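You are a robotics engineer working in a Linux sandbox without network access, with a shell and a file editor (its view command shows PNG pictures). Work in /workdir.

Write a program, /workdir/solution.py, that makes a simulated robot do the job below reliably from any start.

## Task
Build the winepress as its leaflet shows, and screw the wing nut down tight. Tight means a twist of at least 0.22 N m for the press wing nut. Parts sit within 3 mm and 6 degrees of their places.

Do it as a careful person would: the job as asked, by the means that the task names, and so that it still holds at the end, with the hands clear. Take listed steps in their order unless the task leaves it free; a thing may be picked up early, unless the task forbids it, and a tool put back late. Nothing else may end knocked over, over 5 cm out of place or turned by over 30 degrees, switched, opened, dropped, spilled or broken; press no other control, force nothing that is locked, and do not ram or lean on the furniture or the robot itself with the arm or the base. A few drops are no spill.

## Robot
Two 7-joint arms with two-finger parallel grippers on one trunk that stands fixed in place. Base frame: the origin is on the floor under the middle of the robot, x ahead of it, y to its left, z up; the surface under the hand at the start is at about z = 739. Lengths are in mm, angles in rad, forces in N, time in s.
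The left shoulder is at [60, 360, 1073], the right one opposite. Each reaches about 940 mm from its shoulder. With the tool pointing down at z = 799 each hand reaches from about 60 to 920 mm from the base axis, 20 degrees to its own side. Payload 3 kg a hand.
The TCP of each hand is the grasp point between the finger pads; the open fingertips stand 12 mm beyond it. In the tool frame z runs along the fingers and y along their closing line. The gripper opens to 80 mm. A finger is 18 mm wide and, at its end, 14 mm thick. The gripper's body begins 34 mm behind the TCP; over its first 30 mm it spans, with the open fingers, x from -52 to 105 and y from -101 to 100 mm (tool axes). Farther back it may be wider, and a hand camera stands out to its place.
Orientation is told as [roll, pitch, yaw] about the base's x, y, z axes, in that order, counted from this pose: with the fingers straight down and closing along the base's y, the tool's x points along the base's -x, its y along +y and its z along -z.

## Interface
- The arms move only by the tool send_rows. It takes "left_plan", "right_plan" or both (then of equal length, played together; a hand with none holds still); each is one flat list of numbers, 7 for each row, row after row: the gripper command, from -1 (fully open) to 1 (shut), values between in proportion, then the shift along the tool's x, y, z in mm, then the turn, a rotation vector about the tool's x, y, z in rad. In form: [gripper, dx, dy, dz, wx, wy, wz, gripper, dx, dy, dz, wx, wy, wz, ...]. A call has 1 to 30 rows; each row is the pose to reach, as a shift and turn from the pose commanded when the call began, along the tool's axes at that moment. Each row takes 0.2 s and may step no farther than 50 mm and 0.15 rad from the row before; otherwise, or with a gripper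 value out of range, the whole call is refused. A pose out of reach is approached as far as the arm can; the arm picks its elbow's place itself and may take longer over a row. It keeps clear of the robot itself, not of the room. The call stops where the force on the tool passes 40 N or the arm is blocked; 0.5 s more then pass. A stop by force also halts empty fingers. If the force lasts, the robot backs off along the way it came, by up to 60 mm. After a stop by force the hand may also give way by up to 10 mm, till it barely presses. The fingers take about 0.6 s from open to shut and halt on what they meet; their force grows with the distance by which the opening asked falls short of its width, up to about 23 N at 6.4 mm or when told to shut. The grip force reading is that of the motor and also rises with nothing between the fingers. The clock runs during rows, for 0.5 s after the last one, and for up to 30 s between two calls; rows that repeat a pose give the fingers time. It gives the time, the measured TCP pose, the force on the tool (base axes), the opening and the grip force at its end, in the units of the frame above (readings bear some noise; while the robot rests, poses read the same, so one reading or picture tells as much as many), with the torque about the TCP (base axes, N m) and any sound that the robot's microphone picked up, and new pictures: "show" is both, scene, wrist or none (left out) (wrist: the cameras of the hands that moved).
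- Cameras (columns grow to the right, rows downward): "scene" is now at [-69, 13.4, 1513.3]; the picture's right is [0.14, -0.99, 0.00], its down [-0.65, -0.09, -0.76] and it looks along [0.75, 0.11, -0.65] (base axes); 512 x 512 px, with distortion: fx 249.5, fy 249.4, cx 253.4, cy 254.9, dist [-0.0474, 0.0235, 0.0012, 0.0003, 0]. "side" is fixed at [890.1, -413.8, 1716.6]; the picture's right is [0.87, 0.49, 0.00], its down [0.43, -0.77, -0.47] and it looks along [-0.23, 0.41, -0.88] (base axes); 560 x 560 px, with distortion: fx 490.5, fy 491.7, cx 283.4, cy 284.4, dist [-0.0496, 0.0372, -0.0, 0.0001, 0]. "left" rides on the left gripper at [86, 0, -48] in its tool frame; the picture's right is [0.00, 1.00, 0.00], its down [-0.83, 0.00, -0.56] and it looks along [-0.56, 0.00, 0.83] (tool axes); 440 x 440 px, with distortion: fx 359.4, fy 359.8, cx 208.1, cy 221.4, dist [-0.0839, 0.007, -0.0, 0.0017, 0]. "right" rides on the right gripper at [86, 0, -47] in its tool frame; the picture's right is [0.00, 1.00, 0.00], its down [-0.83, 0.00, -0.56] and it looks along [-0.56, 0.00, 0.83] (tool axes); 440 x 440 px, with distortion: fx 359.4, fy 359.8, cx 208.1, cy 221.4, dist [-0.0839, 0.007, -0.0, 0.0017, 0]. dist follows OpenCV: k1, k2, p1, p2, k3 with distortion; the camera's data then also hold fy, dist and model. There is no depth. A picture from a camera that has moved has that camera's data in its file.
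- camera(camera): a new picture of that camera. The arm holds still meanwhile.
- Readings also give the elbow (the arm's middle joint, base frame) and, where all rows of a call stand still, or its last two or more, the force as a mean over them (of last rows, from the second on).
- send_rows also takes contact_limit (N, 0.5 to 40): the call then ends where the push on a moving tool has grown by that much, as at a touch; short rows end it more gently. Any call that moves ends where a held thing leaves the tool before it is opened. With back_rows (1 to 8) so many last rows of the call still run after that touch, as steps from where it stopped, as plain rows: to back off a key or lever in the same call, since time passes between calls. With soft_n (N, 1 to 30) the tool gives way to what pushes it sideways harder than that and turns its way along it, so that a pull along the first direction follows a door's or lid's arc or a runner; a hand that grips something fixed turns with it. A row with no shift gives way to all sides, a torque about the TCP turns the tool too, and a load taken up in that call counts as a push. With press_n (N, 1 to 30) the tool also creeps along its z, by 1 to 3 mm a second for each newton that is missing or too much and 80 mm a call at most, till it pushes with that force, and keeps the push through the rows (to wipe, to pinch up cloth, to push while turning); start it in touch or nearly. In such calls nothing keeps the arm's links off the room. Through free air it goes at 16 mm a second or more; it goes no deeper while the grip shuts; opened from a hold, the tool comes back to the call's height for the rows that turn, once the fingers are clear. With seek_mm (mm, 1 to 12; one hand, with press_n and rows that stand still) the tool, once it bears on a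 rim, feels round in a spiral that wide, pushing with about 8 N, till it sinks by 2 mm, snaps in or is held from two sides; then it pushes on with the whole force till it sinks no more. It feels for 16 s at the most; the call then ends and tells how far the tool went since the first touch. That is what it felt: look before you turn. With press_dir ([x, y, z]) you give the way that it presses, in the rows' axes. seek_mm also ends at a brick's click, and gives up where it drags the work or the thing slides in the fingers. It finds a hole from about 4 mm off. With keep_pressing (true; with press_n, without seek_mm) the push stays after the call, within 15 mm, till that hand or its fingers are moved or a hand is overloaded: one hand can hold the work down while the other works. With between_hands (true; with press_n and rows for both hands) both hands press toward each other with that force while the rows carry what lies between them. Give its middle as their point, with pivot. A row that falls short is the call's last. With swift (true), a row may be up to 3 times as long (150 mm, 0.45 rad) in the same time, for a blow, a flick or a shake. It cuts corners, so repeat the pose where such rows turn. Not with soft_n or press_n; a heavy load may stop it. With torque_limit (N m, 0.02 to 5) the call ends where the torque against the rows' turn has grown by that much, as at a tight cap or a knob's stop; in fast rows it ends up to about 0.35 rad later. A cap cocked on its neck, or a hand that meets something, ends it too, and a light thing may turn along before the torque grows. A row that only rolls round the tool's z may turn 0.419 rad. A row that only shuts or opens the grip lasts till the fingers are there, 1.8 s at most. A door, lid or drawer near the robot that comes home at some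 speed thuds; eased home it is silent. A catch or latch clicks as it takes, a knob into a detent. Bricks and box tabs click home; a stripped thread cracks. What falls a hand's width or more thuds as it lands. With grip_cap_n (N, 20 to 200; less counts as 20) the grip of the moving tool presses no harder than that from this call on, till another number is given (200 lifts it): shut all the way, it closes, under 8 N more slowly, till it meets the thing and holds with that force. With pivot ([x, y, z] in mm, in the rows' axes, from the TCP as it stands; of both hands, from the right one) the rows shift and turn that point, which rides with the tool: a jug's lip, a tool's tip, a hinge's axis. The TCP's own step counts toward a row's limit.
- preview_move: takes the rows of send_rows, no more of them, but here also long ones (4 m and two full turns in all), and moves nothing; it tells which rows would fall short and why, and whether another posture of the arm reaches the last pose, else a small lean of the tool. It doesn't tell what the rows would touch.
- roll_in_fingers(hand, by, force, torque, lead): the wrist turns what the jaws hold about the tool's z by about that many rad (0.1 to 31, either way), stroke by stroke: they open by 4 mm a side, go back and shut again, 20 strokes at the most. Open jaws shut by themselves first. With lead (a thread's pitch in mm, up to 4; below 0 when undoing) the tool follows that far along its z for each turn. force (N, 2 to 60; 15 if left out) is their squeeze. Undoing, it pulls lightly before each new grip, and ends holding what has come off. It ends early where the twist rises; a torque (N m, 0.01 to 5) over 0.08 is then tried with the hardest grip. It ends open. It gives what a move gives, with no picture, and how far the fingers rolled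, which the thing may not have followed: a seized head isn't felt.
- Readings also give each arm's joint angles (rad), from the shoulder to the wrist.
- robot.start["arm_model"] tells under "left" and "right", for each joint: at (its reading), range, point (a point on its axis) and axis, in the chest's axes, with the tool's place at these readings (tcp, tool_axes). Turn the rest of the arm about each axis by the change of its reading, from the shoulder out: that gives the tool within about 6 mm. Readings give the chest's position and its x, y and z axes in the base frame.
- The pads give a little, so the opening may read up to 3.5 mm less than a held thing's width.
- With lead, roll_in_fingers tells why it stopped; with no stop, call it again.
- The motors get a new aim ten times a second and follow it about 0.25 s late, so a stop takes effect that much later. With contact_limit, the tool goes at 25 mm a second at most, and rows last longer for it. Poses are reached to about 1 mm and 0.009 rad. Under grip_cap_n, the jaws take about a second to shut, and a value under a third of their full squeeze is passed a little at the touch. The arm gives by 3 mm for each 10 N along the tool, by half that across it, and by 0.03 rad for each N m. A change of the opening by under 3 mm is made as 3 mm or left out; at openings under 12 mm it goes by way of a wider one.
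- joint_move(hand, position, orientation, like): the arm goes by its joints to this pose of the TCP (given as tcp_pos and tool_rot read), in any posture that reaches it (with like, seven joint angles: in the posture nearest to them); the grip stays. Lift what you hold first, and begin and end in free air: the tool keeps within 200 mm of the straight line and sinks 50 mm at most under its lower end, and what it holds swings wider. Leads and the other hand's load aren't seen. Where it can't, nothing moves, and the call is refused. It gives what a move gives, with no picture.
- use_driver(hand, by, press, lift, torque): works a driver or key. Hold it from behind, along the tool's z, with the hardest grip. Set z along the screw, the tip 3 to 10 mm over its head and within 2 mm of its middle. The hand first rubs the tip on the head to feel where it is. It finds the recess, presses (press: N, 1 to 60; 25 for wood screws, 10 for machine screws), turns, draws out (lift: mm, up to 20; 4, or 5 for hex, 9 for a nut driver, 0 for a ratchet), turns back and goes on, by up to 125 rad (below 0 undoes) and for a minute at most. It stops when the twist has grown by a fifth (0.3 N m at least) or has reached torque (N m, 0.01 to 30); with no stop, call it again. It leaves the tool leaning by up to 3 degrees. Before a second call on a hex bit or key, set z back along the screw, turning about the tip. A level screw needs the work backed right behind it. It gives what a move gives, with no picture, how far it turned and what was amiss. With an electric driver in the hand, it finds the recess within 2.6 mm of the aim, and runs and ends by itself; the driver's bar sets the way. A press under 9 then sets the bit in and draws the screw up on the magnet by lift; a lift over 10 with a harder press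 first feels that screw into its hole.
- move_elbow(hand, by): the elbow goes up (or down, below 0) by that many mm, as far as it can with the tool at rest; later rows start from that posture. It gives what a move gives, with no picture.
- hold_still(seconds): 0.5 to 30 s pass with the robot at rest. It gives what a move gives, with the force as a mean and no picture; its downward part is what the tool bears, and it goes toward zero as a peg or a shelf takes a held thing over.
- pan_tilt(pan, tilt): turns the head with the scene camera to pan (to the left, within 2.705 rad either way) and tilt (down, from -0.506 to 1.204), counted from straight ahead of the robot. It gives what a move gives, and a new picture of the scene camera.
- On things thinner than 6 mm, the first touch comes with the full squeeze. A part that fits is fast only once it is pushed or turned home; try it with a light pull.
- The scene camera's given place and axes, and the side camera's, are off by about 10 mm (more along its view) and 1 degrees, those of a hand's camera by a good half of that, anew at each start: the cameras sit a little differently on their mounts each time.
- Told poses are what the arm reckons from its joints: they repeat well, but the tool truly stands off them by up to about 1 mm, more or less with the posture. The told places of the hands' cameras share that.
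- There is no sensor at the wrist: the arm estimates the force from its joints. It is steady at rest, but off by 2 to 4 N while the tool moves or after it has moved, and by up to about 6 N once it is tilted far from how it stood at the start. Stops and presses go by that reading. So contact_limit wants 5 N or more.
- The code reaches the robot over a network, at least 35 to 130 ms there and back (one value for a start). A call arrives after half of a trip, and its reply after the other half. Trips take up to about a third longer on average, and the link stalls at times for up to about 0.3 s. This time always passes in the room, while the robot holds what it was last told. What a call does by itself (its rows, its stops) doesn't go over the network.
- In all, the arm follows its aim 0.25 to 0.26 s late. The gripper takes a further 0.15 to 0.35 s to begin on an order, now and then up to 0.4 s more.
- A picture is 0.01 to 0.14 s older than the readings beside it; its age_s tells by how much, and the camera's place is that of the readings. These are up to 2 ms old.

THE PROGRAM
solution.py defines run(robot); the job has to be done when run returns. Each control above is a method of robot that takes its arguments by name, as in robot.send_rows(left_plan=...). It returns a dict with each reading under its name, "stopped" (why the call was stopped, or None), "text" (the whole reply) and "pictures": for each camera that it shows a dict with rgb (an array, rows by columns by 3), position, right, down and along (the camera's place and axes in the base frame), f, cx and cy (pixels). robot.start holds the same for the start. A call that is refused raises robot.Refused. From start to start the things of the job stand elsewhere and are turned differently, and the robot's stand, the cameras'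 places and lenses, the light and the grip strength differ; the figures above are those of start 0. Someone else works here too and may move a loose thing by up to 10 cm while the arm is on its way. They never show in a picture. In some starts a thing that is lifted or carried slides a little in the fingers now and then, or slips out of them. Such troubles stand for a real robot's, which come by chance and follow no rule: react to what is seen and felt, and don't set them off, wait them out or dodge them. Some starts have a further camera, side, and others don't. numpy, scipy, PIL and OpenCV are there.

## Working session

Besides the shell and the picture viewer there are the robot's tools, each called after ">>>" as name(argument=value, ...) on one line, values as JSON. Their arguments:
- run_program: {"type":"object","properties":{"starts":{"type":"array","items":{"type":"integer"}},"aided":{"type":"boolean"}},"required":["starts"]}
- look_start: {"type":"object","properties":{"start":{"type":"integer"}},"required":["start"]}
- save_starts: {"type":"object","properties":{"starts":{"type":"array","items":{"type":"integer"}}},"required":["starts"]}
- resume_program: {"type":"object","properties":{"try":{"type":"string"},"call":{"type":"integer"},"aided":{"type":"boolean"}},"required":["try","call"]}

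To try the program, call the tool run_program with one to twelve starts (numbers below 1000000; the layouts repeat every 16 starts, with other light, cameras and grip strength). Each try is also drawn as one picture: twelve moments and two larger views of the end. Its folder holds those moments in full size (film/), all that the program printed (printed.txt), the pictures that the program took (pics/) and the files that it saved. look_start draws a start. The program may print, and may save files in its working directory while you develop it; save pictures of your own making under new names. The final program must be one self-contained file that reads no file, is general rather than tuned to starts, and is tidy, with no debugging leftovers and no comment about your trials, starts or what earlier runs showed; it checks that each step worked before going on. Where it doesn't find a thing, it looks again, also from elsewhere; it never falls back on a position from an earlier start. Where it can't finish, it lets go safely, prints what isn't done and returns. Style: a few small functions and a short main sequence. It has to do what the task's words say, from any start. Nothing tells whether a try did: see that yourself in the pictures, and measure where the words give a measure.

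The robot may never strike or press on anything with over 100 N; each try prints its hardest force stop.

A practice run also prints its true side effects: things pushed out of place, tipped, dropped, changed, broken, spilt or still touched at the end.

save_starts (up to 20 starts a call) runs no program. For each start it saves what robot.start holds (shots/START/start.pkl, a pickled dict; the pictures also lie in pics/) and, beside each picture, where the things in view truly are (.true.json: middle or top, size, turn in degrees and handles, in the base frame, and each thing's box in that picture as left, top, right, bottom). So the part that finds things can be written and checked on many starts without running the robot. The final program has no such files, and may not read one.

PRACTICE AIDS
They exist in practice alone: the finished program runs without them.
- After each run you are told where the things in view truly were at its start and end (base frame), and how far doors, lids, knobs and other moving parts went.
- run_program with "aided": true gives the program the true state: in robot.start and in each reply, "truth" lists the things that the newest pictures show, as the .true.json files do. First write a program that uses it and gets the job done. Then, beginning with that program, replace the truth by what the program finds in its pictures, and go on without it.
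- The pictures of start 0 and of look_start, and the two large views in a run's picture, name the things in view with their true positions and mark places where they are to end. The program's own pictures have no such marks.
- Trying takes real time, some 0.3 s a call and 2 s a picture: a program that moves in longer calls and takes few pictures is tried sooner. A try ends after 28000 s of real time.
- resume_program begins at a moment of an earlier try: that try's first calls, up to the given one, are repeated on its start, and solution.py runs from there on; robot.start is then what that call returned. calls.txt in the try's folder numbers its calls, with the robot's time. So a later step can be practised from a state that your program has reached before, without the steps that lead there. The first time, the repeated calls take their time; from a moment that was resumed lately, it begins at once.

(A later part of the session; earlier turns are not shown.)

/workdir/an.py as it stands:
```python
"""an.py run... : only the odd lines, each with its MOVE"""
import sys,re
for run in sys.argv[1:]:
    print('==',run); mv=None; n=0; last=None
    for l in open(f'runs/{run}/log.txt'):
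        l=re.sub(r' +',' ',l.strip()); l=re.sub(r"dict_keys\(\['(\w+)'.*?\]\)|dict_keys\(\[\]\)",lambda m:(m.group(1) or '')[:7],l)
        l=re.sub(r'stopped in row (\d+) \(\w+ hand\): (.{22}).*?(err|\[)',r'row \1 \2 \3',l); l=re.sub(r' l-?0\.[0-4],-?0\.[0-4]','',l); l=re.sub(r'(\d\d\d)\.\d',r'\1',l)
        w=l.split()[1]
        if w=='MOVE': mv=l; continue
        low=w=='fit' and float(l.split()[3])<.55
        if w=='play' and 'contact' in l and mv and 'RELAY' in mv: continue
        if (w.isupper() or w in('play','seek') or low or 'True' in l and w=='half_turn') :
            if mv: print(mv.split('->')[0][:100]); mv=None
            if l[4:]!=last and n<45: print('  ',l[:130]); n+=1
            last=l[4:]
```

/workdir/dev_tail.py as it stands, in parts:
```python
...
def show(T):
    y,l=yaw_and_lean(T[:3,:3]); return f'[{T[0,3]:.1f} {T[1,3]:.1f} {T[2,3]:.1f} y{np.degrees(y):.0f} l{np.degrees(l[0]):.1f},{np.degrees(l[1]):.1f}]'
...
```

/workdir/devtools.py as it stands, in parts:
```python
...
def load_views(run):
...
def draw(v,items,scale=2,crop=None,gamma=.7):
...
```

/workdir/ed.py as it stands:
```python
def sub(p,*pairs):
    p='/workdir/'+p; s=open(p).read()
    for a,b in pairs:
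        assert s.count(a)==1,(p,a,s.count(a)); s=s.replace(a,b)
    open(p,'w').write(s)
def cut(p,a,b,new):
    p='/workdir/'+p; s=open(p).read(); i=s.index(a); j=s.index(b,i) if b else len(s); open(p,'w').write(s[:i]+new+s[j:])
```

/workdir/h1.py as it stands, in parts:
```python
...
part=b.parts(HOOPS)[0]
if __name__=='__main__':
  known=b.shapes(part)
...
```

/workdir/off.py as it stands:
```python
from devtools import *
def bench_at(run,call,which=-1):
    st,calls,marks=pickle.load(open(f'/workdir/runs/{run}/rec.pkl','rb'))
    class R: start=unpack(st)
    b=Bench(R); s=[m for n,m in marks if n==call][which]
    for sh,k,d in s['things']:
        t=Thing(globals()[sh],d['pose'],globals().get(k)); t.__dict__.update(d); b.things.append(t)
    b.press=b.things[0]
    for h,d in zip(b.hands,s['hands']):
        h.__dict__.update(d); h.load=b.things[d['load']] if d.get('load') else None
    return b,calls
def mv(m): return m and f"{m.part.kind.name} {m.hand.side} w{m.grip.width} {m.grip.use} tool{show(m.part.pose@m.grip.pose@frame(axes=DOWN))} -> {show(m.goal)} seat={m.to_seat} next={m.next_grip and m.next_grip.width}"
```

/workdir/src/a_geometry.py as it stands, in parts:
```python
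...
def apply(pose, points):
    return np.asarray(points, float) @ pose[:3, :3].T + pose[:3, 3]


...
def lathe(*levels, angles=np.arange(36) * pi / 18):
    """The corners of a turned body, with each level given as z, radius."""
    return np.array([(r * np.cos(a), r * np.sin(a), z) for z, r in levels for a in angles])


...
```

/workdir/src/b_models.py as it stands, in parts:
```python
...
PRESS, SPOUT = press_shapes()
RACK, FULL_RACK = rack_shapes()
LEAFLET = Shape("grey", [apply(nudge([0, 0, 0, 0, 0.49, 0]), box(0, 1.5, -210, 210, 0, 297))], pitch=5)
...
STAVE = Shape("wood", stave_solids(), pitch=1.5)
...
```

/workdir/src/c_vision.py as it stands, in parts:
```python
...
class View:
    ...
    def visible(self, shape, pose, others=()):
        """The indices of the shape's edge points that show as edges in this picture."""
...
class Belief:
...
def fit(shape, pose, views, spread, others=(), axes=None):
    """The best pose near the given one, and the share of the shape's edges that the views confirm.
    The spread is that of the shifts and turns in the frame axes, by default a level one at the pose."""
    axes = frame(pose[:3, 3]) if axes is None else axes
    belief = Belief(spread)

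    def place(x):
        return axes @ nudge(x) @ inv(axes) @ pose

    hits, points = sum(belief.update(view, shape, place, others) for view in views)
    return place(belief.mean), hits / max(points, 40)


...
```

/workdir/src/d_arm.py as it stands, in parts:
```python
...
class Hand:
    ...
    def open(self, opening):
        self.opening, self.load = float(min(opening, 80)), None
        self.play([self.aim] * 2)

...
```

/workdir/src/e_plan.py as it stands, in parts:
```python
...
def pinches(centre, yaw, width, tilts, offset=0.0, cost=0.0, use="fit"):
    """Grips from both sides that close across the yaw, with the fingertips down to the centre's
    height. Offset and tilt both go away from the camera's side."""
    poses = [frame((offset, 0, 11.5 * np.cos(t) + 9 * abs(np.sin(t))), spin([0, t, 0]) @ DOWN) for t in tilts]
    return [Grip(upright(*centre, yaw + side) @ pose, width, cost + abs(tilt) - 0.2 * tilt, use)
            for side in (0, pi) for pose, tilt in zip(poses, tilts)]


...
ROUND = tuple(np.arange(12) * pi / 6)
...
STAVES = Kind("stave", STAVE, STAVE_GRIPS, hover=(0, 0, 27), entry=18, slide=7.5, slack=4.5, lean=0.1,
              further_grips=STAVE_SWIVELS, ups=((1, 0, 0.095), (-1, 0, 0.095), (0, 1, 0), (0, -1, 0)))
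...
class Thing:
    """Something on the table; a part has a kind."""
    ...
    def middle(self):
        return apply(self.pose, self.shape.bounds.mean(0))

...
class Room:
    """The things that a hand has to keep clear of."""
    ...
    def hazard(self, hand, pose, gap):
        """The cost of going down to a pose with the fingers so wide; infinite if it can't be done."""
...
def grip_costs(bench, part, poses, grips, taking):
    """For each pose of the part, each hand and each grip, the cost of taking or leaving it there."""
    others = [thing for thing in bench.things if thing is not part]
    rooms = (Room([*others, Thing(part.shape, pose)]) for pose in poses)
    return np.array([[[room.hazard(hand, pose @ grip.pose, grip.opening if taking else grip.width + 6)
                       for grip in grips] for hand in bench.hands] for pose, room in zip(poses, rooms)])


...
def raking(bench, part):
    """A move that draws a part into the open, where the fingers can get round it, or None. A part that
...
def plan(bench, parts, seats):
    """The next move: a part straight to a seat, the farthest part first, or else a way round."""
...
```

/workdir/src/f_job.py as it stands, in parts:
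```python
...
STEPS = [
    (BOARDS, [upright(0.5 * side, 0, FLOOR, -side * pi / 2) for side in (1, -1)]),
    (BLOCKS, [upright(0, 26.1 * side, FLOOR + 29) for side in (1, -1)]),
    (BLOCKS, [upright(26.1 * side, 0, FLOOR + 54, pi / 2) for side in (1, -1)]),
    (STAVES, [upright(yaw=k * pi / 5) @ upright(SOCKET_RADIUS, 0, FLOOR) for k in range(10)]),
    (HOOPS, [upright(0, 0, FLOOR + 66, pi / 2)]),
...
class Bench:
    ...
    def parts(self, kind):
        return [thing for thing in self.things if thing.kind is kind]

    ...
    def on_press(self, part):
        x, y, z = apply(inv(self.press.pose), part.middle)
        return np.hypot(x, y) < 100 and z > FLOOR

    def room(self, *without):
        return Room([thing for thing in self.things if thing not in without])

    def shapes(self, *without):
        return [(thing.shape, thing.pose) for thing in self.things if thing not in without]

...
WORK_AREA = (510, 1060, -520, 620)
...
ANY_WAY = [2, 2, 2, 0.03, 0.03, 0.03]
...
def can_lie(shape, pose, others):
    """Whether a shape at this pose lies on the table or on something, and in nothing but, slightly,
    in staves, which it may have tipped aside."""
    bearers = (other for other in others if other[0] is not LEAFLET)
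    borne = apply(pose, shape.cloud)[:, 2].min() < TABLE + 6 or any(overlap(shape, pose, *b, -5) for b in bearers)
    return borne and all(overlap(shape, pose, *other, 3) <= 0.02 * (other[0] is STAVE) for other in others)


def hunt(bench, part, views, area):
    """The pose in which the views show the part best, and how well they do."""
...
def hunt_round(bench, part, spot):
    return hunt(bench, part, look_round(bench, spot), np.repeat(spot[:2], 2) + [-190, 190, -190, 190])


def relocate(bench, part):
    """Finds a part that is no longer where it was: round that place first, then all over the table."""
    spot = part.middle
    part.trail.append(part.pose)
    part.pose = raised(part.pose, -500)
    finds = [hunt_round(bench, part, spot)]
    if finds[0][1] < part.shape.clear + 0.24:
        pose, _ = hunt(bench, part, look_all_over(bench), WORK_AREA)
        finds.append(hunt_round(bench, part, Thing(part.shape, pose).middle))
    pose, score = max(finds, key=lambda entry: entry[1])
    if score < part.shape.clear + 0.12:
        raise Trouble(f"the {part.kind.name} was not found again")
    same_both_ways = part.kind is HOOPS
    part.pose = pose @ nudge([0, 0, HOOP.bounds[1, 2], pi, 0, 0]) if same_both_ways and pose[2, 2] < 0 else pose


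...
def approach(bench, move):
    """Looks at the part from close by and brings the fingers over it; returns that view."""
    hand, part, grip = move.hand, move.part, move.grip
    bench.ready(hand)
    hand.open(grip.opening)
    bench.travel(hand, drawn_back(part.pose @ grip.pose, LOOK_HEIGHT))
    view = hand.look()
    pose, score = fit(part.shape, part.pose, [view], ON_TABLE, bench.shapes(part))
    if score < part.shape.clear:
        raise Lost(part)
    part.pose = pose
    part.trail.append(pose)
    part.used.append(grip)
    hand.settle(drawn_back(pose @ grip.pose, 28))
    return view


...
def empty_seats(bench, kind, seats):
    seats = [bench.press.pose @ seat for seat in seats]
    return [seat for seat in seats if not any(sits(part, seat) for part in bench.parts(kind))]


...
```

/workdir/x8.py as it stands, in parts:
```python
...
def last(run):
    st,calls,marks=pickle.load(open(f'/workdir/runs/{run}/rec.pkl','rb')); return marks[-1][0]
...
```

>>> run_program(starts=[70,71,72,73,74,75,76,77,78,79], aided=true)

```text
start 70: the program ran to its end; ended at 1623 s after 1114 calls; force stops 0; side effects: none; picture: runs/052_start70/film.png
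truly, at the start (base frame, mm): press stave middle [597.0, 287.0, 798.0], turned -6.0 degrees; press stave middle [646.0, 282.0, 798.0], turned -6.0 degrees; press stave middle [696.0, 277.0, 798.0], turned -6.0 degrees; press stave middle [746.0, 272.0, 798.0], turned -6.0 degrees; press stave middle [796.0, 267.0, 798.0], turned -6.0 degrees; press stave middle [661.0, -51.0, 798.0], turned -5.0 degrees; press stave middle [711.0, -56.0, 798.0], turned -5.0 degrees; press stave middle [760.0, -60.0, 798.0], turned -5.0 degrees; press stave middle [810.0, -64.0, 798.0], turned -5.0 degrees; press stave middle [860.0, -69.0, 798.0], turned -5.0 degrees; press hoop middle [734.0, 451.0, 747.0], turned 1.0 degrees; half moon board middle [592.0, -228.0, 756.0], turned -84.0 degrees; half moon board middle [669.0, -214.0, 756.0], turned -88.0 degrees; notched press block middle [828.0, -159.0, 754.0], turned -31.0 degrees; notched press block middle [777.0, -235.0, 754.0], turned 1.0 degrees; notched press block middle [779.0, -282.0, 754.0], turned -2.0 degrees
truly, at the end (base frame, mm): press stave middle [776.0, 60.0, 844.0], turned -35.0 degrees; press stave middle [665.0, 59.0, 844.0], turned 36.0 degrees; press stave middle [789.0, 100.0, 844.0], turned 0.0 degrees; press stave middle [776.0, 140.0, 844.0], turned 36.0 degrees; press stave middle [741.0, 165.0, 844.0], turned 72.0 degrees; press stave middle [651.0, 100.0, 844.0], turned 1.0 degrees; press stave middle [664.0, 141.0, 844.0], turned -36.0 degrees; press stave middle [699.0, 165.0, 844.0], turned -72.0 degrees; press stave middle [699.0, 34.0, 844.0], turned -108.0 degrees; press stave middle [741.0, 34.0, 844.0], turned 108.0 degrees; press hoop middle [721.0, 101.0, 869.0], turned 93.0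 degrees; half moon board middle [691.0, 101.0, 812.0], turned 90.0 degrees; half moon board middle [750.0, 100.0, 812.0], turned -90.0 degrees; notched press block middle [747.0, 100.0, 864.0], turned -91.0 degrees; notched press block middle [694.0, 100.0, 864.0], turned 89.0 degrees; notched press block middle [720.0, 126.0, 839.0], turned -1.0 degrees
The winepress is built and its wing nut is tight.

start 71: the program ran to its end; ended at 1710 s after 1165 calls; force stops 0; side effects: none; picture: runs/052_start71/film.png
truly, at the start (base frame, mm): press stave middle [669.0, 298.0, 798.0], turned 3.0 degrees; press stave middle [718.0, 301.0, 798.0], turned 3.0 degrees; press stave middle [768.0, 304.0, 798.0], turned 3.0 degrees; press stave middle [818.0, 307.0, 798.0], turned 3.0 degrees; press stave middle [868.0, 310.0, 798.0], turned 3.0 degrees; press stave middle [658.0, -77.0, 798.0], turned 8.0 degrees; press stave middle [707.0, -70.0, 798.0], turned 8.0 degrees; press stave middle [757.0, -63.0, 798.0], turned 8.0 degrees; press stave middle [806.0, -56.0, 798.0], turned 8.0 degrees; press stave middle [856.0, -49.0, 798.0], turned 8.0 degrees; press hoop middle [662.0, 488.0, 747.0], turned -11.0 degrees; half moon board middle [571.0, -177.0, 756.0], turned -99.0 degrees; half moon board middle [680.0, -214.0, 756.0], turned -94.0 degrees; notched press block middle [821.0, -156.0, 754.0], turned -12.0 degrees; notched press block middle [833.0, -220.0, 754.0], turned 21.0 degrees; notched press block middle [781.0, -274.0, 754.0], turned 1.0 degrees
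truly, at the end (base frame, mm): press stave middle [776.0, 60.0, 844.0], turned -36.0 degrees; press stave middle [664.0, 60.0, 844.0], turned 36.0 degrees; press stave middle [776.0, 140.0, 844.0], turned 36.0 degrees; press stave middle [699.0, 166.0, 844.0], turned -72.0 degrees; press stave middle [664.0, 141.0, 844.0], turned -36.0 degrees; press stave middle [789.0, 100.0, 844.0], turned 0.0 degrees; press stave middle [651.0, 100.0, 844.0], turned 0.0 degrees; press stave middle [742.0, 166.0, 844.0], turned 72.0 degrees; press stave middle [699.0, 34.0, 844.0], turned -108.0 degrees; press stave middle [741.0, 35.0, 844.0], turned 108.0 degrees; press hoop middle [720.0, 101.0, 869.0], turned -91.0 degrees; half moon board middle [690.0, 100.0, 812.0], turned 90.0 degrees; half moon board middle [750.0, 100.0, 812.0], turned -90.0 degrees; notched press block middle [746.0, 100.0, 864.0], turned 90.0 degrees; notched press block middle [720.0, 125.0, 839.0], turned 0.0 degrees; notched press block middle [720.0, 74.0, 839.0], turned 0.0 degrees
The winepress is built and its wing nut is tight.

start 72: the program ran to its end; ended at 1871 s after 1249 calls; force stops 0; side effects: none; picture: runs/052_start72/film.png
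truly, at the start (base frame, mm): press stave middle [598.0, 303.0, 798.0], turned -10.0 degrees; press stave middle [647.0, 295.0, 798.0], turned -10.0 degrees; press stave middle [697.0, 286.0, 798.0], turned -10.0 degrees; press stave middle [746.0, 278.0, 798.0], turned -10.0 degrees; press stave middle [795.0, 269.0, 798.0], turned -10.0 degrees; press stave middle [653.0, -106.0, 798.0], turned 15.0 degrees; press stave middle [701.0, -93.0, 798.0], turned 15.0 degrees; press stave middle [749.0, -80.0, 798.0], turned 15.0 degrees; press stave middle [798.0, -67.0, 798.0], turned 15.0 degrees; press stave middle [846.0, -54.0, 798.0], turned 15.0 degrees; press hoop middle [672.0, 461.0, 747.0], turned 14.0 degrees; half moon board middle [567.0, -137.0, 756.0], turned -96.0 degrees; half moon board middle [685.0, -215.0, 756.0], turned -90.0 degrees; notched press block middle [839.0, -183.0, 754.0], turned -3.0 degrees; notched press block middle [802.0, -232.0, 754.0], turned 3.0 degrees; notched press block middle [817.0, -274.0, 754.0], turned -6.0 degrees
truly, at the end (base frame, mm): press stave middle [776.0, 59.0, 844.0], turned -36.0 degrees; press stave middle [789.0, 100.0, 844.0], turned -1.0 degrees; press stave middle [651.0, 100.0, 844.0], turned 0.0 degrees; press stave middle [665.0, 141.0, 844.0], turned -36.0 degrees; press stave middle [699.0, 166.0, 844.0], turned -72.0 degrees; press stave middle [776.0, 141.0, 844.0], turned 36.0 degrees; press stave middle [741.0, 165.0, 844.0], turned 72.0 degrees; press stave middle [664.0, 60.0, 844.0], turned 36.0 degrees; press stave middle [699.0, 35.0, 844.0], turned 72.0 degrees; press stave middle [741.0, 35.0, 844.0], turned 108.0 degrees; press hoop middle [721.0, 101.0, 869.0], turned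 90.0 degrees; half moon board middle [690.0, 100.0, 812.0], turned 90.0 degrees; half moon board middle [750.0, 101.0, 812.0], turned -90.0 degrees; notched press block middle [747.0, 101.0, 864.0], turned 90.0 degrees; notched press block middle [695.0, 101.0, 864.0], turned -90.0 degrees; notched press block middle [720.0, 127.0, 839.0], turned 0.0 degrees
The winepress is built and its wing nut is tight.

start 73: the program ran to its end; ended at 1724 s after 1133 calls; force stops 0; side effects: none; picture: runs/052_start73/film.png
truly, at the start (base frame, mm): press stave middle [599.0, 305.0, 798.0], turned -13.0 degrees; press stave middle [648.0, 294.0, 798.0], turned -13.0 degrees; press stave middle [697.0, 283.0, 798.0], turned -13.0 degrees; press stave middle [746.0, 272.0, 798.0], turned -13.0 degrees; press stave middle [795.0, 261.0, 798.0], turned -13.0 degrees; press stave middle [628.0, -81.0, 798.0], turned -5.0 degrees; press stave middle [678.0, -85.0, 798.0], turned -5.0 degrees; press stave middle [728.0, -90.0, 798.0], turned -5.0 degrees; press stave middle [778.0, -94.0, 798.0], turned -5.0 degrees; press stave middle [828.0, -98.0, 798.0], turned -5.0 degrees; press hoop middle [645.0, 471.0, 747.0], turned 9.0 degrees; half moon board middle [583.0, -228.0, 756.0], turned -97.0 degrees; half moon board middle [682.0, -258.0, 756.0], turned -107.0 degrees; notched press block middle [746.0, -168.0, 754.0], turned 5.0 degrees; notched press block middle [838.0, -226.0, 754.0], turned -7.0 degrees; notched press block middle [804.0, -278.0, 754.0], turned 5.0 degrees
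truly, at the end (base frame, mm): press stave middle [776.0, 60.0, 844.0], turned -36.0 degrees; press stave middle [664.0, 60.0, 844.0], turned 36.0 degrees; press stave middle [651.0, 100.0, 844.0], turned 0.0 degrees; press stave middle [741.0, 165.0, 844.0], turned 72.0 degrees; press stave middle [665.0, 141.0, 844.0], turned -36.0 degrees; press stave middle [789.0, 100.0, 844.0], turned 0.0 degrees; press stave middle [776.0, 141.0, 844.0], turned 36.0 degrees; press stave middle [699.0, 166.0, 844.0], turned -72.0 degrees; press stave middle [699.0, 35.0, 844.0], turned 72.0 degrees; press stave middle [741.0, 35.0, 844.0], turned -72.0 degrees; press hoop middle [721.0, 101.0, 869.0], turned 90.0 degrees; half moon board middle [690.0, 100.0, 812.0], turned 90.0 degrees; half moon board middle [750.0, 100.0, 812.0], turned -90.0 degrees; notched press block middle [746.0, 100.0, 864.0], turned -90.0 degrees; notched press block middle [720.0, 126.0, 839.0], turned 0.0 degrees; notched press block middle [695.0, 102.0, 864.0], turned 90.0 degrees
The winepress is built and its wing nut is tight.

start 74: the program ran to its end; ended at 1769 s after 1166 calls; force stops 0; side effects: none; picture: runs/052_start74/film.png
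truly, at the start (base frame, mm): press stave middle [665.0, 296.0, 798.0], turned -10.0 degrees; press stave middle [715.0, 287.0, 798.0], turned -10.0 degrees; press stave middle [764.0, 278.0, 798.0], turned -10.0 degrees; press stave middle [813.0, 270.0, 798.0], turned -10.0 degrees; press stave middle [862.0, 261.0, 798.0], turned -10.0 degrees; press stave middle [623.0, -103.0, 798.0], turned 1.0 degrees; press stave middle [673.0, -102.0, 798.0], turned 1.0 degrees; press stave middle [723.0, -101.0, 798.0], turned 1.0 degrees; press stave middle [773.0, -100.0, 798.0], turned 1.0 degrees; press stave middle [823.0, -99.0, 798.0], turned 1.0 degrees; press hoop middle [687.0, 455.0, 747.0], turned 1.0 degrees; half moon board middle [598.0, -233.0, 756.0], turned -84.0 degrees; half moon board middle [691.0, -216.0, 756.0], turned -84.0 degrees; notched press block middle [816.0, -178.0, 754.0], turned -5.0 degrees; notched press block middle [790.0, -222.0, 754.0], turned 0.0 degrees; notched press block middle [830.0, -288.0, 754.0], turned 0.0 degrees
truly, at the end (base frame, mm): press stave middle [776.0, 59.0, 844.0], turned -37.0 degrees; press stave middle [789.0, 99.0, 844.0], turned 0.0 degrees; press stave middle [776.0, 140.0, 844.0], turned 36.0 degrees; press stave middle [699.0, 165.0, 844.0], turned -72.0 degrees; press stave middle [665.0, 141.0, 844.0], turned -36.0 degrees; press stave middle [665.0, 59.0, 844.0], turned 36.0 degrees; press stave middle [652.0, 99.0, 844.0], turned 0.0 degrees; press stave middle [741.0, 165.0, 844.0], turned 72.0 degrees; press stave middle [699.0, 34.0, 844.0], turned 72.0 degrees; press stave middle [741.0, 35.0, 844.0], turned -72.0 degrees; press hoop middle [720.0, 101.0, 869.0], turned 89.0 degrees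; half moon board middle [691.0, 100.0, 812.0], turned 90.0 degrees; half moon board middle [751.0, 100.0, 812.0], turned -90.0 degrees; notched press block middle [746.0, 99.0, 864.0], turned -91.0 degrees; notched press block middle [694.0, 100.0, 864.0], turned -91.0 degrees; notched press block middle [720.0, 126.0, 839.0], turned 0.0 degrees
The winepress is built and its wing nut is tight.

start 75: the program ran to its end; ended at 1686 s after 1107 calls; force stops 0; side effects: none; picture: runs/052_start75/film.png
truly, at the start (base frame, mm): press stave middle [610.0, 266.0, 798.0], turned -1.0 degrees; press stave middle [660.0, 265.0, 798.0], turned -1.0 degrees; press stave middle [710.0, 264.0, 798.0], turned -1.0 degrees; press stave middle [759.0, 263.0, 798.0], turned -1.0 degrees; press stave middle [809.0, 262.0, 798.0], turned -1.0 degrees; press stave middle [662.0, -59.0, 798.0], turned -9.0 degrees; press stave middle [711.0, -66.0, 798.0], turned -9.0 degrees; press stave middle [761.0, -74.0, 798.0], turned -9.0 degrees; press stave middle [810.0, -82.0, 798.0], turned -9.0 degrees; press stave middle [860.0, -89.0, 798.0], turned -9.0 degrees; press hoop middle [669.0, 474.0, 747.0], turned 9.0 degrees; half moon board middle [587.0, -242.0, 756.0], turned -82.0 degrees; half moon board middle [702.0, -227.0, 756.0], turned -86.0 degrees; notched press block middle [857.0, -177.0, 754.0], turned -7.0 degrees; notched press block middle [842.0, -236.0, 754.0], turned 4.0 degrees; notched press block middle [793.0, -285.0, 754.0], turned 0.0 degrees
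truly, at the end (base frame, mm): press stave middle [776.0, 59.0, 844.0], turned -36.0 degrees; press stave middle [789.0, 100.0, 844.0], turned 0.0 degrees; press stave middle [776.0, 141.0, 844.0], turned 36.0 degrees; press stave middle [741.0, 165.0, 844.0], turned 72.0 degrees; press stave middle [699.0, 166.0, 844.0], turned -72.0 degrees; press stave middle [651.0, 100.0, 844.0], turned 0.0 degrees; press stave middle [664.0, 141.0, 844.0], turned -36.0 degrees; press stave middle [664.0, 59.0, 844.0], turned 36.0 degrees; press stave middle [698.0, 35.0, 844.0], turned -108.0 degrees; press stave middle [741.0, 34.0, 844.0], turned 108.0 degrees; press hoop middle [721.0, 100.0, 869.0], turned 90.0 degrees; half moon board middle [690.0, 100.0, 812.0], turned 90.0 degrees; half moon board middle [750.0, 100.0, 812.0], turned -90.0 degrees; notched press block middle [746.0, 100.0, 864.0], turned 89.0 degrees; notched press block middle [721.0, 126.0, 839.0], turned 0.0 degrees; notched press block middle [720.0, 74.0, 839.0], turned 0.0 degrees
The winepress is built and its wing nut is tight.

start 76: the program ran to its end; ended at 1582 s after 1068 calls; force stops 0; side effects: none; picture: runs/052_start76/film.png
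truly, at the start (base frame, mm): press stave middle [655.0, 278.0, 798.0], turned 5.0 degrees; press stave middle [705.0, 282.0, 798.0], turned 5.0 degrees; press stave middle [755.0, 287.0, 798.0], turned 5.0 degrees; press stave middle [805.0, 292.0, 798.0], turned 5.0 degrees; press stave middle [855.0, 297.0, 798.0], turned 5.0 degrees; press stave middle [590.0, -106.0, 798.0], turned 0.0 degrees; press stave middle [640.0, -106.0, 798.0], turned 0.0 degrees; press stave middle [690.0, -107.0, 798.0], turned 0.0 degrees; press stave middle [740.0, -107.0, 798.0], turned 0.0 degrees; press stave middle [790.0, -107.0, 798.0], turned 0.0 degrees; press hoop middle [649.0, 484.0, 747.0], turned 8.0 degrees; half moon board middle [594.0, -257.0, 756.0], turned -76.0 degrees; half moon board middle [690.0, -227.0, 756.0], turned -79.0 degrees; notched press block middle [793.0, -167.0, 754.0], turned -1.0 degrees; notched press block middle [784.0, -233.0, 754.0], turned 3.0 degrees; notched press block middle [811.0, -289.0, 754.0], turned -2.0 degrees
truly, at the end (base frame, mm): press stave middle [775.0, 59.0, 844.0], turned -36.0 degrees; press stave middle [789.0, 100.0, 844.0], turned 0.0 degrees; press stave middle [776.0, 140.0, 844.0], turned 36.0 degrees; press stave middle [741.0, 166.0, 844.0], turned 72.0 degrees; press stave middle [698.0, 166.0, 844.0], turned -72.0 degrees; press stave middle [741.0, 35.0, 844.0], turned -72.0 degrees; press stave middle [664.0, 60.0, 844.0], turned 36.0 degrees; press stave middle [651.0, 100.0, 844.0], turned 0.0 degrees; press stave middle [664.0, 141.0, 844.0], turned -36.0 degrees; press stave middle [699.0, 35.0, 844.0], turned 72.0 degrees; press hoop middle [720.0, 101.0, 869.0], turned 90.0 degrees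; half moon board middle [690.0, 100.0, 812.0], turned 90.0 degrees; half moon board middle [750.0, 100.0, 812.0], turned -90.0 degrees; notched press block middle [747.0, 100.0, 864.0], turned -90.0 degrees; notched press block middle [720.0, 126.0, 839.0], turned 0.0 degrees; notched press block middle [720.0, 75.0, 839.0], turned 0.0 degrees
The winepress is built and its wing nut is tight.

start 77: the program ran to its end; ended at 1697 s after 1102 calls; force stops 0; side effects: none; picture: runs/052_start77/film.png
truly, at the start (base frame, mm): press stave middle [590.0, 261.0, 798.0], turned -2.0 degrees; press stave middle [640.0, 259.0, 798.0], turned -2.0 degrees; press stave middle [690.0, 256.0, 798.0], turned -2.0 degrees; press stave middle [739.0, 254.0, 798.0], turned -2.0 degrees; press stave middle [789.0, 252.0, 798.0], turned -2.0 degrees; press stave middle [635.0, -92.0, 798.0], turned 9.0 degrees; press stave middle [684.0, -85.0, 798.0], turned 9.0 degrees; press stave middle [733.0, -78.0, 798.0], turned 9.0 degrees; press stave middle [783.0, -70.0, 798.0], turned 9.0 degrees; press stave middle [832.0, -63.0, 798.0], turned 9.0 degrees; press hoop middle [642.0, 432.0, 747.0], turned -4.0 degrees; half moon board middle [590.0, -228.0, 756.0], turned -73.0 degrees; half moon board middle [698.0, -236.0, 756.0], turned -84.0 degrees; notched press block middle [828.0, -174.0, 754.0], turned 10.0 degrees; notched press block middle [801.0, -225.0, 754.0], turned 4.0 degrees; notched press block middle [804.0, -283.0, 754.0], turned 7.0 degrees
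truly, at the end (base frame, mm): press stave middle [776.0, 60.0, 844.0], turned -36.0 degrees; press stave middle [664.0, 60.0, 844.0], turned 36.0 degrees; press stave middle [651.0, 100.0, 844.0], turned 0.0 degrees; press stave middle [664.0, 141.0, 844.0], turned -36.0 degrees; press stave middle [699.0, 165.0, 844.0], turned -72.0 degrees; press stave middle [789.0, 100.0, 844.0], turned 0.0 degrees; press stave middle [776.0, 140.0, 844.0], turned 36.0 degrees; press stave middle [741.0, 165.0, 844.0], turned 72.0 degrees; press stave middle [699.0, 35.0, 844.0], turned 71.0 degrees; press stave middle [741.0, 35.0, 844.0], turned 106.0 degrees; press hoop middle [721.0, 100.0, 869.0], turned -89.0 degrees; half moon board middle [691.0, 100.0, 812.0], turned 90.0 degrees; half moon board middle [750.0, 99.0, 812.0], turned -90.0 degrees; notched press block middle [747.0, 100.0, 864.0], turned 90.0 degrees; notched press block middle [720.0, 74.0, 839.0], turned -1.0 degrees; notched press block middle [721.0, 126.0, 839.0], turned 0.0 degrees
The winepress is built and its wing nut is tight.

start 78: the program ran to its end; ended at 1809 s after 1243 calls; force stops 0; side effects: none; picture: runs/052_start78/film.png
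truly, at the start (base frame, mm): press stave middle [589.0, 254.0, 798.0], turned 12.0 degrees; press stave middle [638.0, 264.0, 798.0], turned 12.0 degrees; press stave middle [687.0, 274.0, 798.0], turned 12.0 degrees; press stave middle [736.0, 284.0, 798.0], turned 12.0 degrees; press stave middle [785.0, 294.0, 798.0], turned 12.0 degrees; press stave middle [572.0, -105.0, 798.0], turned 11.0 degrees; press stave middle [621.0, -95.0, 798.0], turned 11.0 degrees; press stave middle [670.0, -85.0, 798.0], turned 11.0 degrees; press stave middle [719.0, -76.0, 798.0], turned 11.0 degrees; press stave middle [768.0, -66.0, 798.0], turned 11.0 degrees; press hoop middle [690.0, 456.0, 747.0], turned -9.0 degrees; half moon board middle [595.0, -215.0, 756.0], turned -90.0 degrees; half moon board middle [685.0, -222.0, 756.0], turned -91.0 degrees; notched press block middle [782.0, -177.0, 754.0], turned -12.0 degrees; notched press block middle [790.0, -222.0, 754.0], turned 0.0 degrees; notched press block middle [778.0, -288.0, 754.0], turned 1.0 degrees
truly, at the end (base frame, mm): press stave middle [741.0, 34.0, 844.0], turned -72.0 degrees; press stave middle [789.0, 100.0, 844.0], turned 0.0 degrees; press stave middle [775.0, 141.0, 844.0], turned 36.0 degrees; press stave middle [741.0, 165.0, 844.0], turned 72.0 degrees; press stave middle [698.0, 165.0, 844.0], turned -72.0 degrees; press stave middle [775.0, 59.0, 844.0], turned -36.0 degrees; press stave middle [651.0, 100.0, 844.0], turned 0.0 degrees; press stave middle [664.0, 141.0, 844.0], turned -36.0 degrees; press stave middle [664.0, 59.0, 844.0], turned 36.0 degrees; press stave middle [699.0, 34.0, 844.0], turned 72.0 degrees; press hoop middle [720.0, 100.0, 869.0], turned -90.0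 degrees; half moon board middle [690.0, 100.0, 812.0], turned 90.0 degrees; half moon board middle [750.0, 100.0, 812.0], turned -90.0 degrees; notched press block middle [746.0, 100.0, 864.0], turned 90.0 degrees; notched press block middle [720.0, 74.0, 839.0], turned -1.0 degrees; notched press block middle [720.0, 126.0, 839.0], turned 0.0 degrees
The winepress is built and its wing nut is tight.

start 79: the program ran to its end; ended at 1130 s after 743 calls; force stops 0; side effects: none; picture: runs/052_start79/film.png
truly, at the start (base frame, mm): press stave middle [581.0, 306.0, 798.0], turned -9.0 degrees; press stave middle [631.0, 299.0, 798.0], turned -9.0 degrees; press stave middle [680.0, 291.0, 798.0], turned -9.0 degrees; press stave middle [729.0, 283.0, 798.0], turned -9.0 degrees; press stave middle [779.0, 275.0, 798.0], turned -9.0 degrees; press stave middle [563.0, -93.0, 798.0], turned -1.0 degrees; press stave middle [613.0, -94.0, 798.0], turned -1.0 degrees; press stave middle [663.0, -95.0, 798.0], turned -1.0 degrees; press stave middle [713.0, -95.0, 798.0], turned -1.0 degrees; press stave middle [763.0, -96.0, 798.0], turned -1.0 degrees; press hoop middle [637.0, 462.0, 747.0], turned 4.0 degrees; half moon board middle [599.0, -208.0, 756.0], turned -106.0 degrees; half moon board middle [685.0, -215.0, 756.0], turned -90.0 degrees; notched press block middle [786.0, -174.0, 754.0], turned -18.0 degrees; notched press block middle [813.0, -230.0, 754.0], turned 10.0 degrees; notched press block middle [817.0, -283.0, 754.0], turned 0.0 degrees
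truly, at the end (base frame, mm): press stave middle [581.0, 306.0, 798.0], turned -9.0 degrees; press stave middle [631.0, 299.0, 798.0], turned -9.0 degrees; press stave middle [680.0, 291.0, 798.0], turned -9.0 degrees; press stave middle [729.0, 283.0, 798.0], turned -9.0 degrees; press stave middle [699.0, 165.0, 844.0], turned -72.0 degrees; press stave middle [563.0, -93.0, 798.0], turned -1.0 degrees; press stave middle [613.0, -94.0, 798.0], turned -1.0 degrees; press stave middle [663.0, -95.0, 798.0], turned -1.0 degrees; press stave middle [751.0, 27.0, 749.0], turned -140.0 degrees; press stave middle [699.0, 34.0, 844.0], turned 72.0 degrees; press hoop middle [637.0, 462.0, 747.0], turned 4.0 degrees; half moon board middle [690.0, 100.0, 812.0], turned 90.0 degrees; half moon board middle [751.0, 100.0, 812.0], turned -90.0 degrees; notched press block middle [746.0, 100.0, 864.0], turned 90.0 degrees; notched press block middle [720.0, 74.0, 839.0], turned 0.0 degrees; notched press block middle [720.0, 126.0, 839.0], turned 0.0 degrees
The winepress is not finished: the stave was not found again.
```

```bash
cd /workdir; python an.py 052_start79 | cut -c1-150; python an.py 052_start7{0,1,2,3,4,5,6,7,8} | grep -v "TRUE_UP\|half_turn\|EMPTY_HANDS None\|UNWIND\|MOVE\|torque_\|contact" | cut -c1-110; tail -22 runs/052_start79/log.txt | cut -c1-170
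```

```text
== 052_start79
84 MOVE board right w20.1 tilt 0.30 RELAY [570 -199 739 y-106] 
   101 SLIPPED row 3 the held thing left th [619 -241 852 y-88 l-164,-7.5] 0.0
   125 HUNT board 4 0.82 [586 -197 738 y-103] 23
   125 RELOCATED (615 -204 755) [] [([615, -205, 756], -103, 0)]
458 MOVE stave left w10 tilt 0.00 [778 275 748 y171] 
   476 SLIPPED row 4 the held thing left th [778 274 860 y81 l177,-27.7] 0.0
   500 HUNT stave 4 0.87 [777 274 749 y-9] 19
   500 RELOCATED (777 274 798) [([779, 275, 798], -9.0, 0)] [([779, 275, 798], -9.0, 0)]
539 MOVE stave left w10 tilt 0.30 [712 -95.3 749 y179] 
   561 SOUND heard: thud
   561 SLIPPED row 4 the held thing left th [714 -70.9 1043 y131 l163,15.6] 0.0
   588 HUNT stave 4 0.75 [685 79.8 885 y178 l13.4,-12.8] 33
   588 RELOCATED (675 68.6 931) [] []
588 MOVE stave left w10 tilt 0.00 [685 79.8 885 y178 l13.4,-12.8] 
   597 fit STAVE 0.31 (-0.5 -3.8 0.2) (0.0 -0.0 -0.9)
   621 HUNT stave 4 0.17 [684 82.1 884 y179 l11.9,-14.1] 11
   639 UNWIND right (-1.00 -0.62 0.66 2.57 0.41 1.11 -0.63) (-0.34 -0.49 0.05 2.59 0.03 1.03 -0.31) None
   719 HUNT stave 16 0.71 [712 -5.0 744 y44 l-54.1,64.5] 62
   740 HUNT stave 4 0.23 [687 78.3 883 y-176 l15.0,-9.7] 11
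   740 EMPTY_HANDS None
== 052_start70
   661 NOT IN 8.2
   774 fit HOOP 0.44 (0.8 0.9 0.5) (-0.8 0.5 -0.2)
== 052_start71
   278 fit BLOCK 0.00 (-2.5 0.1 -0.6) (0.1 -0.6 -0.6)
   279 CLINGS False 0.0
   303 HUNT block 4 0.89 [873 -138 737 y168 l0.2,0.6] 75
   303 RELOCATED (873 -138 752) [] [([872, -138, 754], -12.0, 0)]
== 052_start72
   193 SLIPPED row 30 the held thing left th [685 -233 781 y-87 l-151,-8.9] 27.1
   217 HUNT block 4 0.86 [686 -233 738 y-177] 14
   217 RELOCATED (686 -233 753) [] [([686, -233, 754], 3.0, 0)]
   281 SLIPPED row 3 the held thing left th [660 -233 851 y-178 l-6.9,148] 0.0
   308 HUNT block 4 0.88 [663 -233 738 y179] 34
   308 RELOCATED (663 -233 753) [([663, -232, 754], -1.0, 0)] [([663, -232, 754], -1.0, 0)]
   685 SOUND heard: thud
   685 SLIPPED row 8 the held thing left th [651 -105 1016 y-142 l170,-57.6] 0.0
   712 HUNT stave 4 0.95 [653 -107 749 y-164 l-1.5,5.2] 22
   712 RELOCATED (657 -106 797) [([657, -105, 798], 16.0, 5)] [([657, -105, 798], 16.0, 5)]
== 052_start73
   262 SLIPPED row 4 the held thing left th [619 -167 784 y-85 l-150,-13.4] 17.8
   286 HUNT block 4 0.80 [619 -167 737 y5] 68
   286 RELOCATED (619 -167 752) [] [([619, -170, 754], 5.0, 0)]
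   892 fit PRESS 0.53 (-0.1 3.0 -0.1) (-0.0 -0.0 -0.1)
   892 HELD 0.48 (1.2 2.2 2.6) (-0.3 -0.3 -2.2)
   895 fit PRESS 0.45 (-0.4 2.6 0.1) (-0.0 -0.0 0.0)
   906 fit PRESS 0.46 (-0.1 2.8 0.1) (-0.0 0.0 0.0)
== 052_start74
   281 SLIPPED row 13 the held thing left th [792 -218 777 y-96 l-150,14.1] 32.5
   305 HUNT block 4 0.88 [799 -182 739 y176] 85
   305 RELOCATED (799 -182 754) [] [([800, -184, 754], -4.0, 0)]
   828 fit HOOP 0.51 (-1.6 2.0 0.2) (0.0 -0.1 -1.0)
== 052_start75
== 052_start76
   755 fit HOOP 0.53 (0.1 0.3 0.0) (0.1 -0.4 -0.1)
== 052_start77
   255 SLIPPED row 30 the held thing left th [726 -234 781 y-80 l-149,-25.9] 27.4
   279 HUNT block 4 0.91 [727 -233 739 y10] 40
   279 RELOCATED (727 -233 754) [] [([727, -233, 754], 10.0, 0)]
== 052_start78
   200 fit BLOCK 0.00 (-0.4 -1.7 0.0) (0.0 0.0 1.9)
   225 HUNT block 4 0.91 [662 -364 738 y179] 13
   225 RELOCATED (662 -364 753) [] []
   245 SLIPPED row 5 the held thing left th [753 -288 897 y-179 l-3.8,162] 0.0
   270 HUNT block 4 0.95 [704 -265 748 y176 l-89.9,6.2] 80
   270 RELOCATED (705 -250 748) [] [([703, -251, 749], -4.0, 90)]
   306 HANDED right -> left 20.1
   306 ASIDE
   929 fit HOOP 0.45 (0.1 -0.5 -0.1) (0.2 0.6 -0.1)
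   956 fit PRESS 0.54 (0.4 0.2 -0.0) (0.0 0.0 0.0)
 525    fit PRESS 0.81 (0.7 0.1 0.6) (-0.0 0.0 0.0)
 525    held 0.69 (-1.1 1.2 -0.8) (-0.6 -0.7 0.1)
 528    fit PRESS 0.84 (0.5 0.2 0.4) (-0.0 -0.0 0.0)
 528    held 0.73 (-0.7 0.2 1.1) (0.0 0.5 0.1)
 534    set_in -0.4
 539    fit PRESS 0.81 (0.6 0.1 0.5) (-0.0 -0.0 0.0)
 539    fit STAVE 0.79 (0.8 -0.0 1.0) (-0.2 0.2 -0.2)
 539    stands [-20.5 65.6 57.0 y-72 l-0.2,0.2] ([699.0, 165.0, 844.0], -72.0, 0)
 539 MOVE stave left w10 tilt 0.30  [712.3 -95.3 749.1 y179 l-0.1,-0.1] -> [740.3 165.2 795.0 y-108 l-0.0,0.0]
 546    fit STAVE 0.87 (-0.2 -1.2 0.5) (-0.0 0.2 -0.2)
 558    gap 9.0 force 44.9
 561 SOUND heard: thud
 561 SLIPPED stopped in row 4 (left hand): the held thing left the tool; the commanded pose is now the measured one [714.8 -70.9 1043.5 y131 l163.3,15.6] 0.0
 588 HUNT stave 4 0.75 [685.8 79.8 885.1 y178 l13.4,-12.8] 33
 588 RELOCATED (675.0 68.6 931.5) [] []
 588 MOVE stave left w10 tilt 0.00  [685.8 79.8 885.1 y178 l13.4,-12.8] -> [740.3 165.2 795.0 y-108 l-0.0,0.0]
 597    fit STAVE 0.31 (-0.5 -3.8 0.2) (0.0 -0.0 -0.9)
 621 HUNT stave 4 0.17 [684.2 82.1 884.1 y179 l11.9,-14.1] 11
 639 UNWIND right (-1.00 -0.62 0.66 2.57 0.41 1.11 -0.63) (-0.34 -0.49 0.05 2.59 0.03 1.03 -0.31) None
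 719 HUNT stave 16 0.71 [712.9 -5.0 744.7 y44 l-54.1,64.5] 62
 740 HUNT stave 4 0.23 [687.1 78.3 883.4 y-176 l15.0,-9.7] 11
 740 EMPTY_HANDS None
```

```bash
cd /workdir && cat > h4.py <<'E'
from off import *
b,calls=bench_at('052_start79',561)
H,V=load_views('runs/052_start79')
for v in V: v.hand=b.hands[0 if v.hand.side=='left' else 1]
first=[v for v in V if 561<v.call<=588]; allv=[v for v in V if 621<v.call<=719]; last=[v for v in V if v.call>719]
part=min(b.parts(STAVES),key=lambda p:-p.pose[2,3]); print(show(part.pose),[v.call for v in first],[v.call for v in last])
if __name__=='__main__':
    pose,sc=hunt(b,part,allv,WORK_AREA); print(show(pose),sc); pickle.dump(pose,open('p79.pkl','wb'))
    known=b.shapes(part)
    for vs in (first,last): T,s=fit(STAVE,pose,vs,ANY_WAY,known); print(show(T),s,can_lie(STAVE,T,known),[len(v.visible(STAVE,T,known)) for v in vs])
    fp,fs=hunt(b,part,first,np.repeat(part.middle[:2],2)+[-190,190,-190,190]); print(show(fp),fs,[len(v.visible(STAVE,fp,known)) for v in first])
    ims=[draw(v,[(STAVE,pose),(STAVE,fp)],scale=1) for v in first[:3]]+[draw(v,[(STAVE,pose)],scale=1) for v in last[:3]]
    cv2.imwrite('o.png',np.vstack([np.hstack(ims[:3]),np.hstack(ims[3:])]))
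    part.pose=pose; t=time.time(); print(mv(plan(b,[part],empty_seats(b,*STEPS[3]))),time.time()-t)
E
time python h4.py
```

```text
[731.3 -71.7 950.3 yaw 151.8 lean -0.8,-10.0] [573, 578, 583, 588] [725, 730, 735, 740]
[712.9 -5.0 744.7 yaw 43.7 lean -54.1,64.5] 0.7073072436508293
[713.9 -4.1 744.7 yaw 42.7 lean -53.3,64.6] 0.6932557073703804 True [31, 124, 256, 172]
[712.5 -5.6 742.1 yaw 43.0 lean -53.7,65.4] 0.8798622536871531 True [110, 4, 0, 104]
[685.8 79.8 885.1 yaw 178.4 lean 13.4,-12.8] 0.7511657891025758 [76, 12, 0, 0]
None 86.10054087638855
real	2m28.374s
user	2m9.235s
sys	0m1.403s
```

View /workdir/o.png

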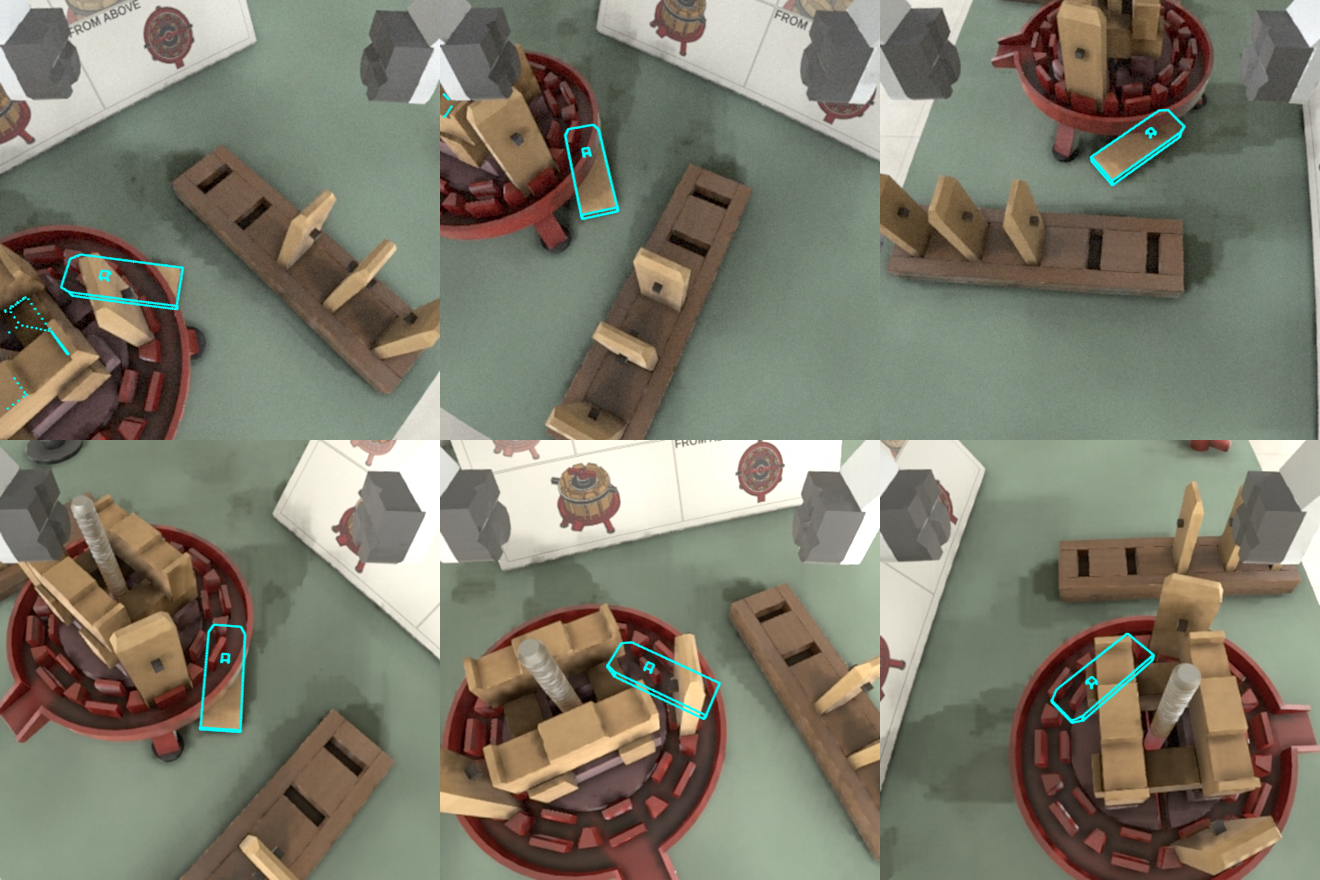

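```bash
cd /workdir && python - <<'E'
from ed import *
sub('src/f_job.py',
('''        finds.append(hunt_round(bench, part, Thing(part.shape, pose).middle))
''','''        part.trail.append(pose)
        finds.append(hunt_round(bench, part, Thing(part.shape, pose).middle))
'''))
sub('src/c_vision.py',
('''    return place(belief.mean), hits / max(points, 40)
''','''    return place(belief.mean), hits / max(points, 40 if len(views) == 1 else 180)
'''))
E
cat > h5.py <<'E'
from off import *
b,calls=bench_at('052_start79',561)
part=min(b.parts(STAVES),key=lambda p:-p.pose[2,3]); part.pose=pickle.load(open('p79.pkl','rb'))
empty=empty_seats(b,*STEPS[3]); loose=[p for p in b.parts(STAVES) if p is not part and not b.on_press(p)]
empty.sort(key=lambda s:-s[0,3])
for p,s in zip(loose,empty): p.pose=s
empty=empty_seats(b,*STEPS[3]); print(len(empty),{n:len(s.points) for n,s in globals().items() if isinstance(s,Shape)})
if __name__=='__main__':
    g=STAVES.grips+STAVES.further_grips; c=grip_costs(b,part,[part.pose],g,True)[0]; print(np.isfinite(c).sum(1))
    t=time.time(); print(mv(raking(b,part)),time.time()-t)
E
time python h5.py
```

```text
1 {'PRESS': 3530, 'SPOUT': 140, 'RACK': 1368, 'FULL_RACK': 1700, 'LEAFLET': 572, 'BOARD': 702, 'BLOCK': 434, 'STAVE': 488, 'HOOP': 896, 'PLATE': 468, 'NUT': 760}
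[0 0]
None 7.670830249786377
real	0m9.601s
user	0m8.072s
sys	0m0.163s
```

```bash
cd /workdir && cat > h6.py <<'E'
from h5 import *
cloud=apply(part.pose,part.shape.cloud); room=Room(b.things)
for z in (3,6,12,20):
  for y in (-13,0,13):
    top=apply(part.pose,[[5,y,z],[-5,y,z]]); top=top[top[:,2].argmax()]
    ok=[]
    for yaw in np.arange(12)*pi/12:
        for g,t in zip(pinches(top+(0,0,5),yaw,0,T:=(0,.3,-.3,.5,-.5,.7,-.7,.9,-.9)),T*2):
            for h in b.hands:
                c=room.hazard(h,g.pose,0)
                if c<np.inf: ok.append(f'{h.side[0]}{np.degrees(yaw):.0f}/{t}:{c:.1f}')
    print(z,y,top.round(),round(norm(top[:2]-b.press.pose[:2,3])),len(ok),*ok[:7])
taken=KDTree(b.room(part).cloud)
print([s[:2].round().tolist() for s in lathe((0,40),(0,70),(0,120),angles=ROUND) if all(taken.query(cloud+sh*s+(0,0,6))[0].min()>2.5 for sh in np.arange(2,17)/16)])
print([show(t.pose) for t in b.things if t.shape in (RACK,LEAFLET,PRESS)])
E
time python h6.py
```

```text
1 {'PRESS': 3530, 'SPOUT': 140, 'RACK': 1368, 'FULL_RACK': 1700, 'LEAFLET': 572, 'BOARD': 702, 'BLOCK': 434, 'STAVE': 488, 'HOOP': 896, 'PLATE': 468, 'NUT': 760}
3 -13 [723. -14. 749.] 113 0
3 0 [715.  -4. 750.] 103 0
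3 13 [707.   6. 751.] 94 0
6 -13 [726. -12. 749.] 111 0
6 0 [717.  -2. 750.] 101 0
6 13 [709.   8. 751.] 92 0
12 -13 [730.  -8. 750.] 108 0
12 0 [722.   2. 751.] 97 0
12 13 [713.  12. 752.] 88 0
20 -13 [736.  -3. 751.] 104 0
20 0 [728.   7. 752.] 93 0
20 13 [720.  17. 752.] 82 0
[[40.0, 0.0], [35.0, 20.0], [0.0, 40.0], [-35.0, -20.0], [-20.0, -35.0], [-0.0, -40.0], [20.0, -35.0], [35.0, -20.0], [70.0, 0.0], [-61.0, -35.0], [61.0, -35.0], [120.0, 0.0], [0.0, 120.0], [104.0, -60.0]]
['[719.1 99.5 739.0 yaw 0.2 lean -0.0,0.0]', '[662.3 -94.7 739.0 yaw 179.2 lean -0.1,-0.1]', '[679.3 290.5 739.0 yaw 171.2 lean 0.0,0.0]', '[917.1 -76.2 739.0 yaw -7.8 lean 0.0,-1.2]']
real	0m11.530s
user	0m10.869s
sys	0m0.110s
```

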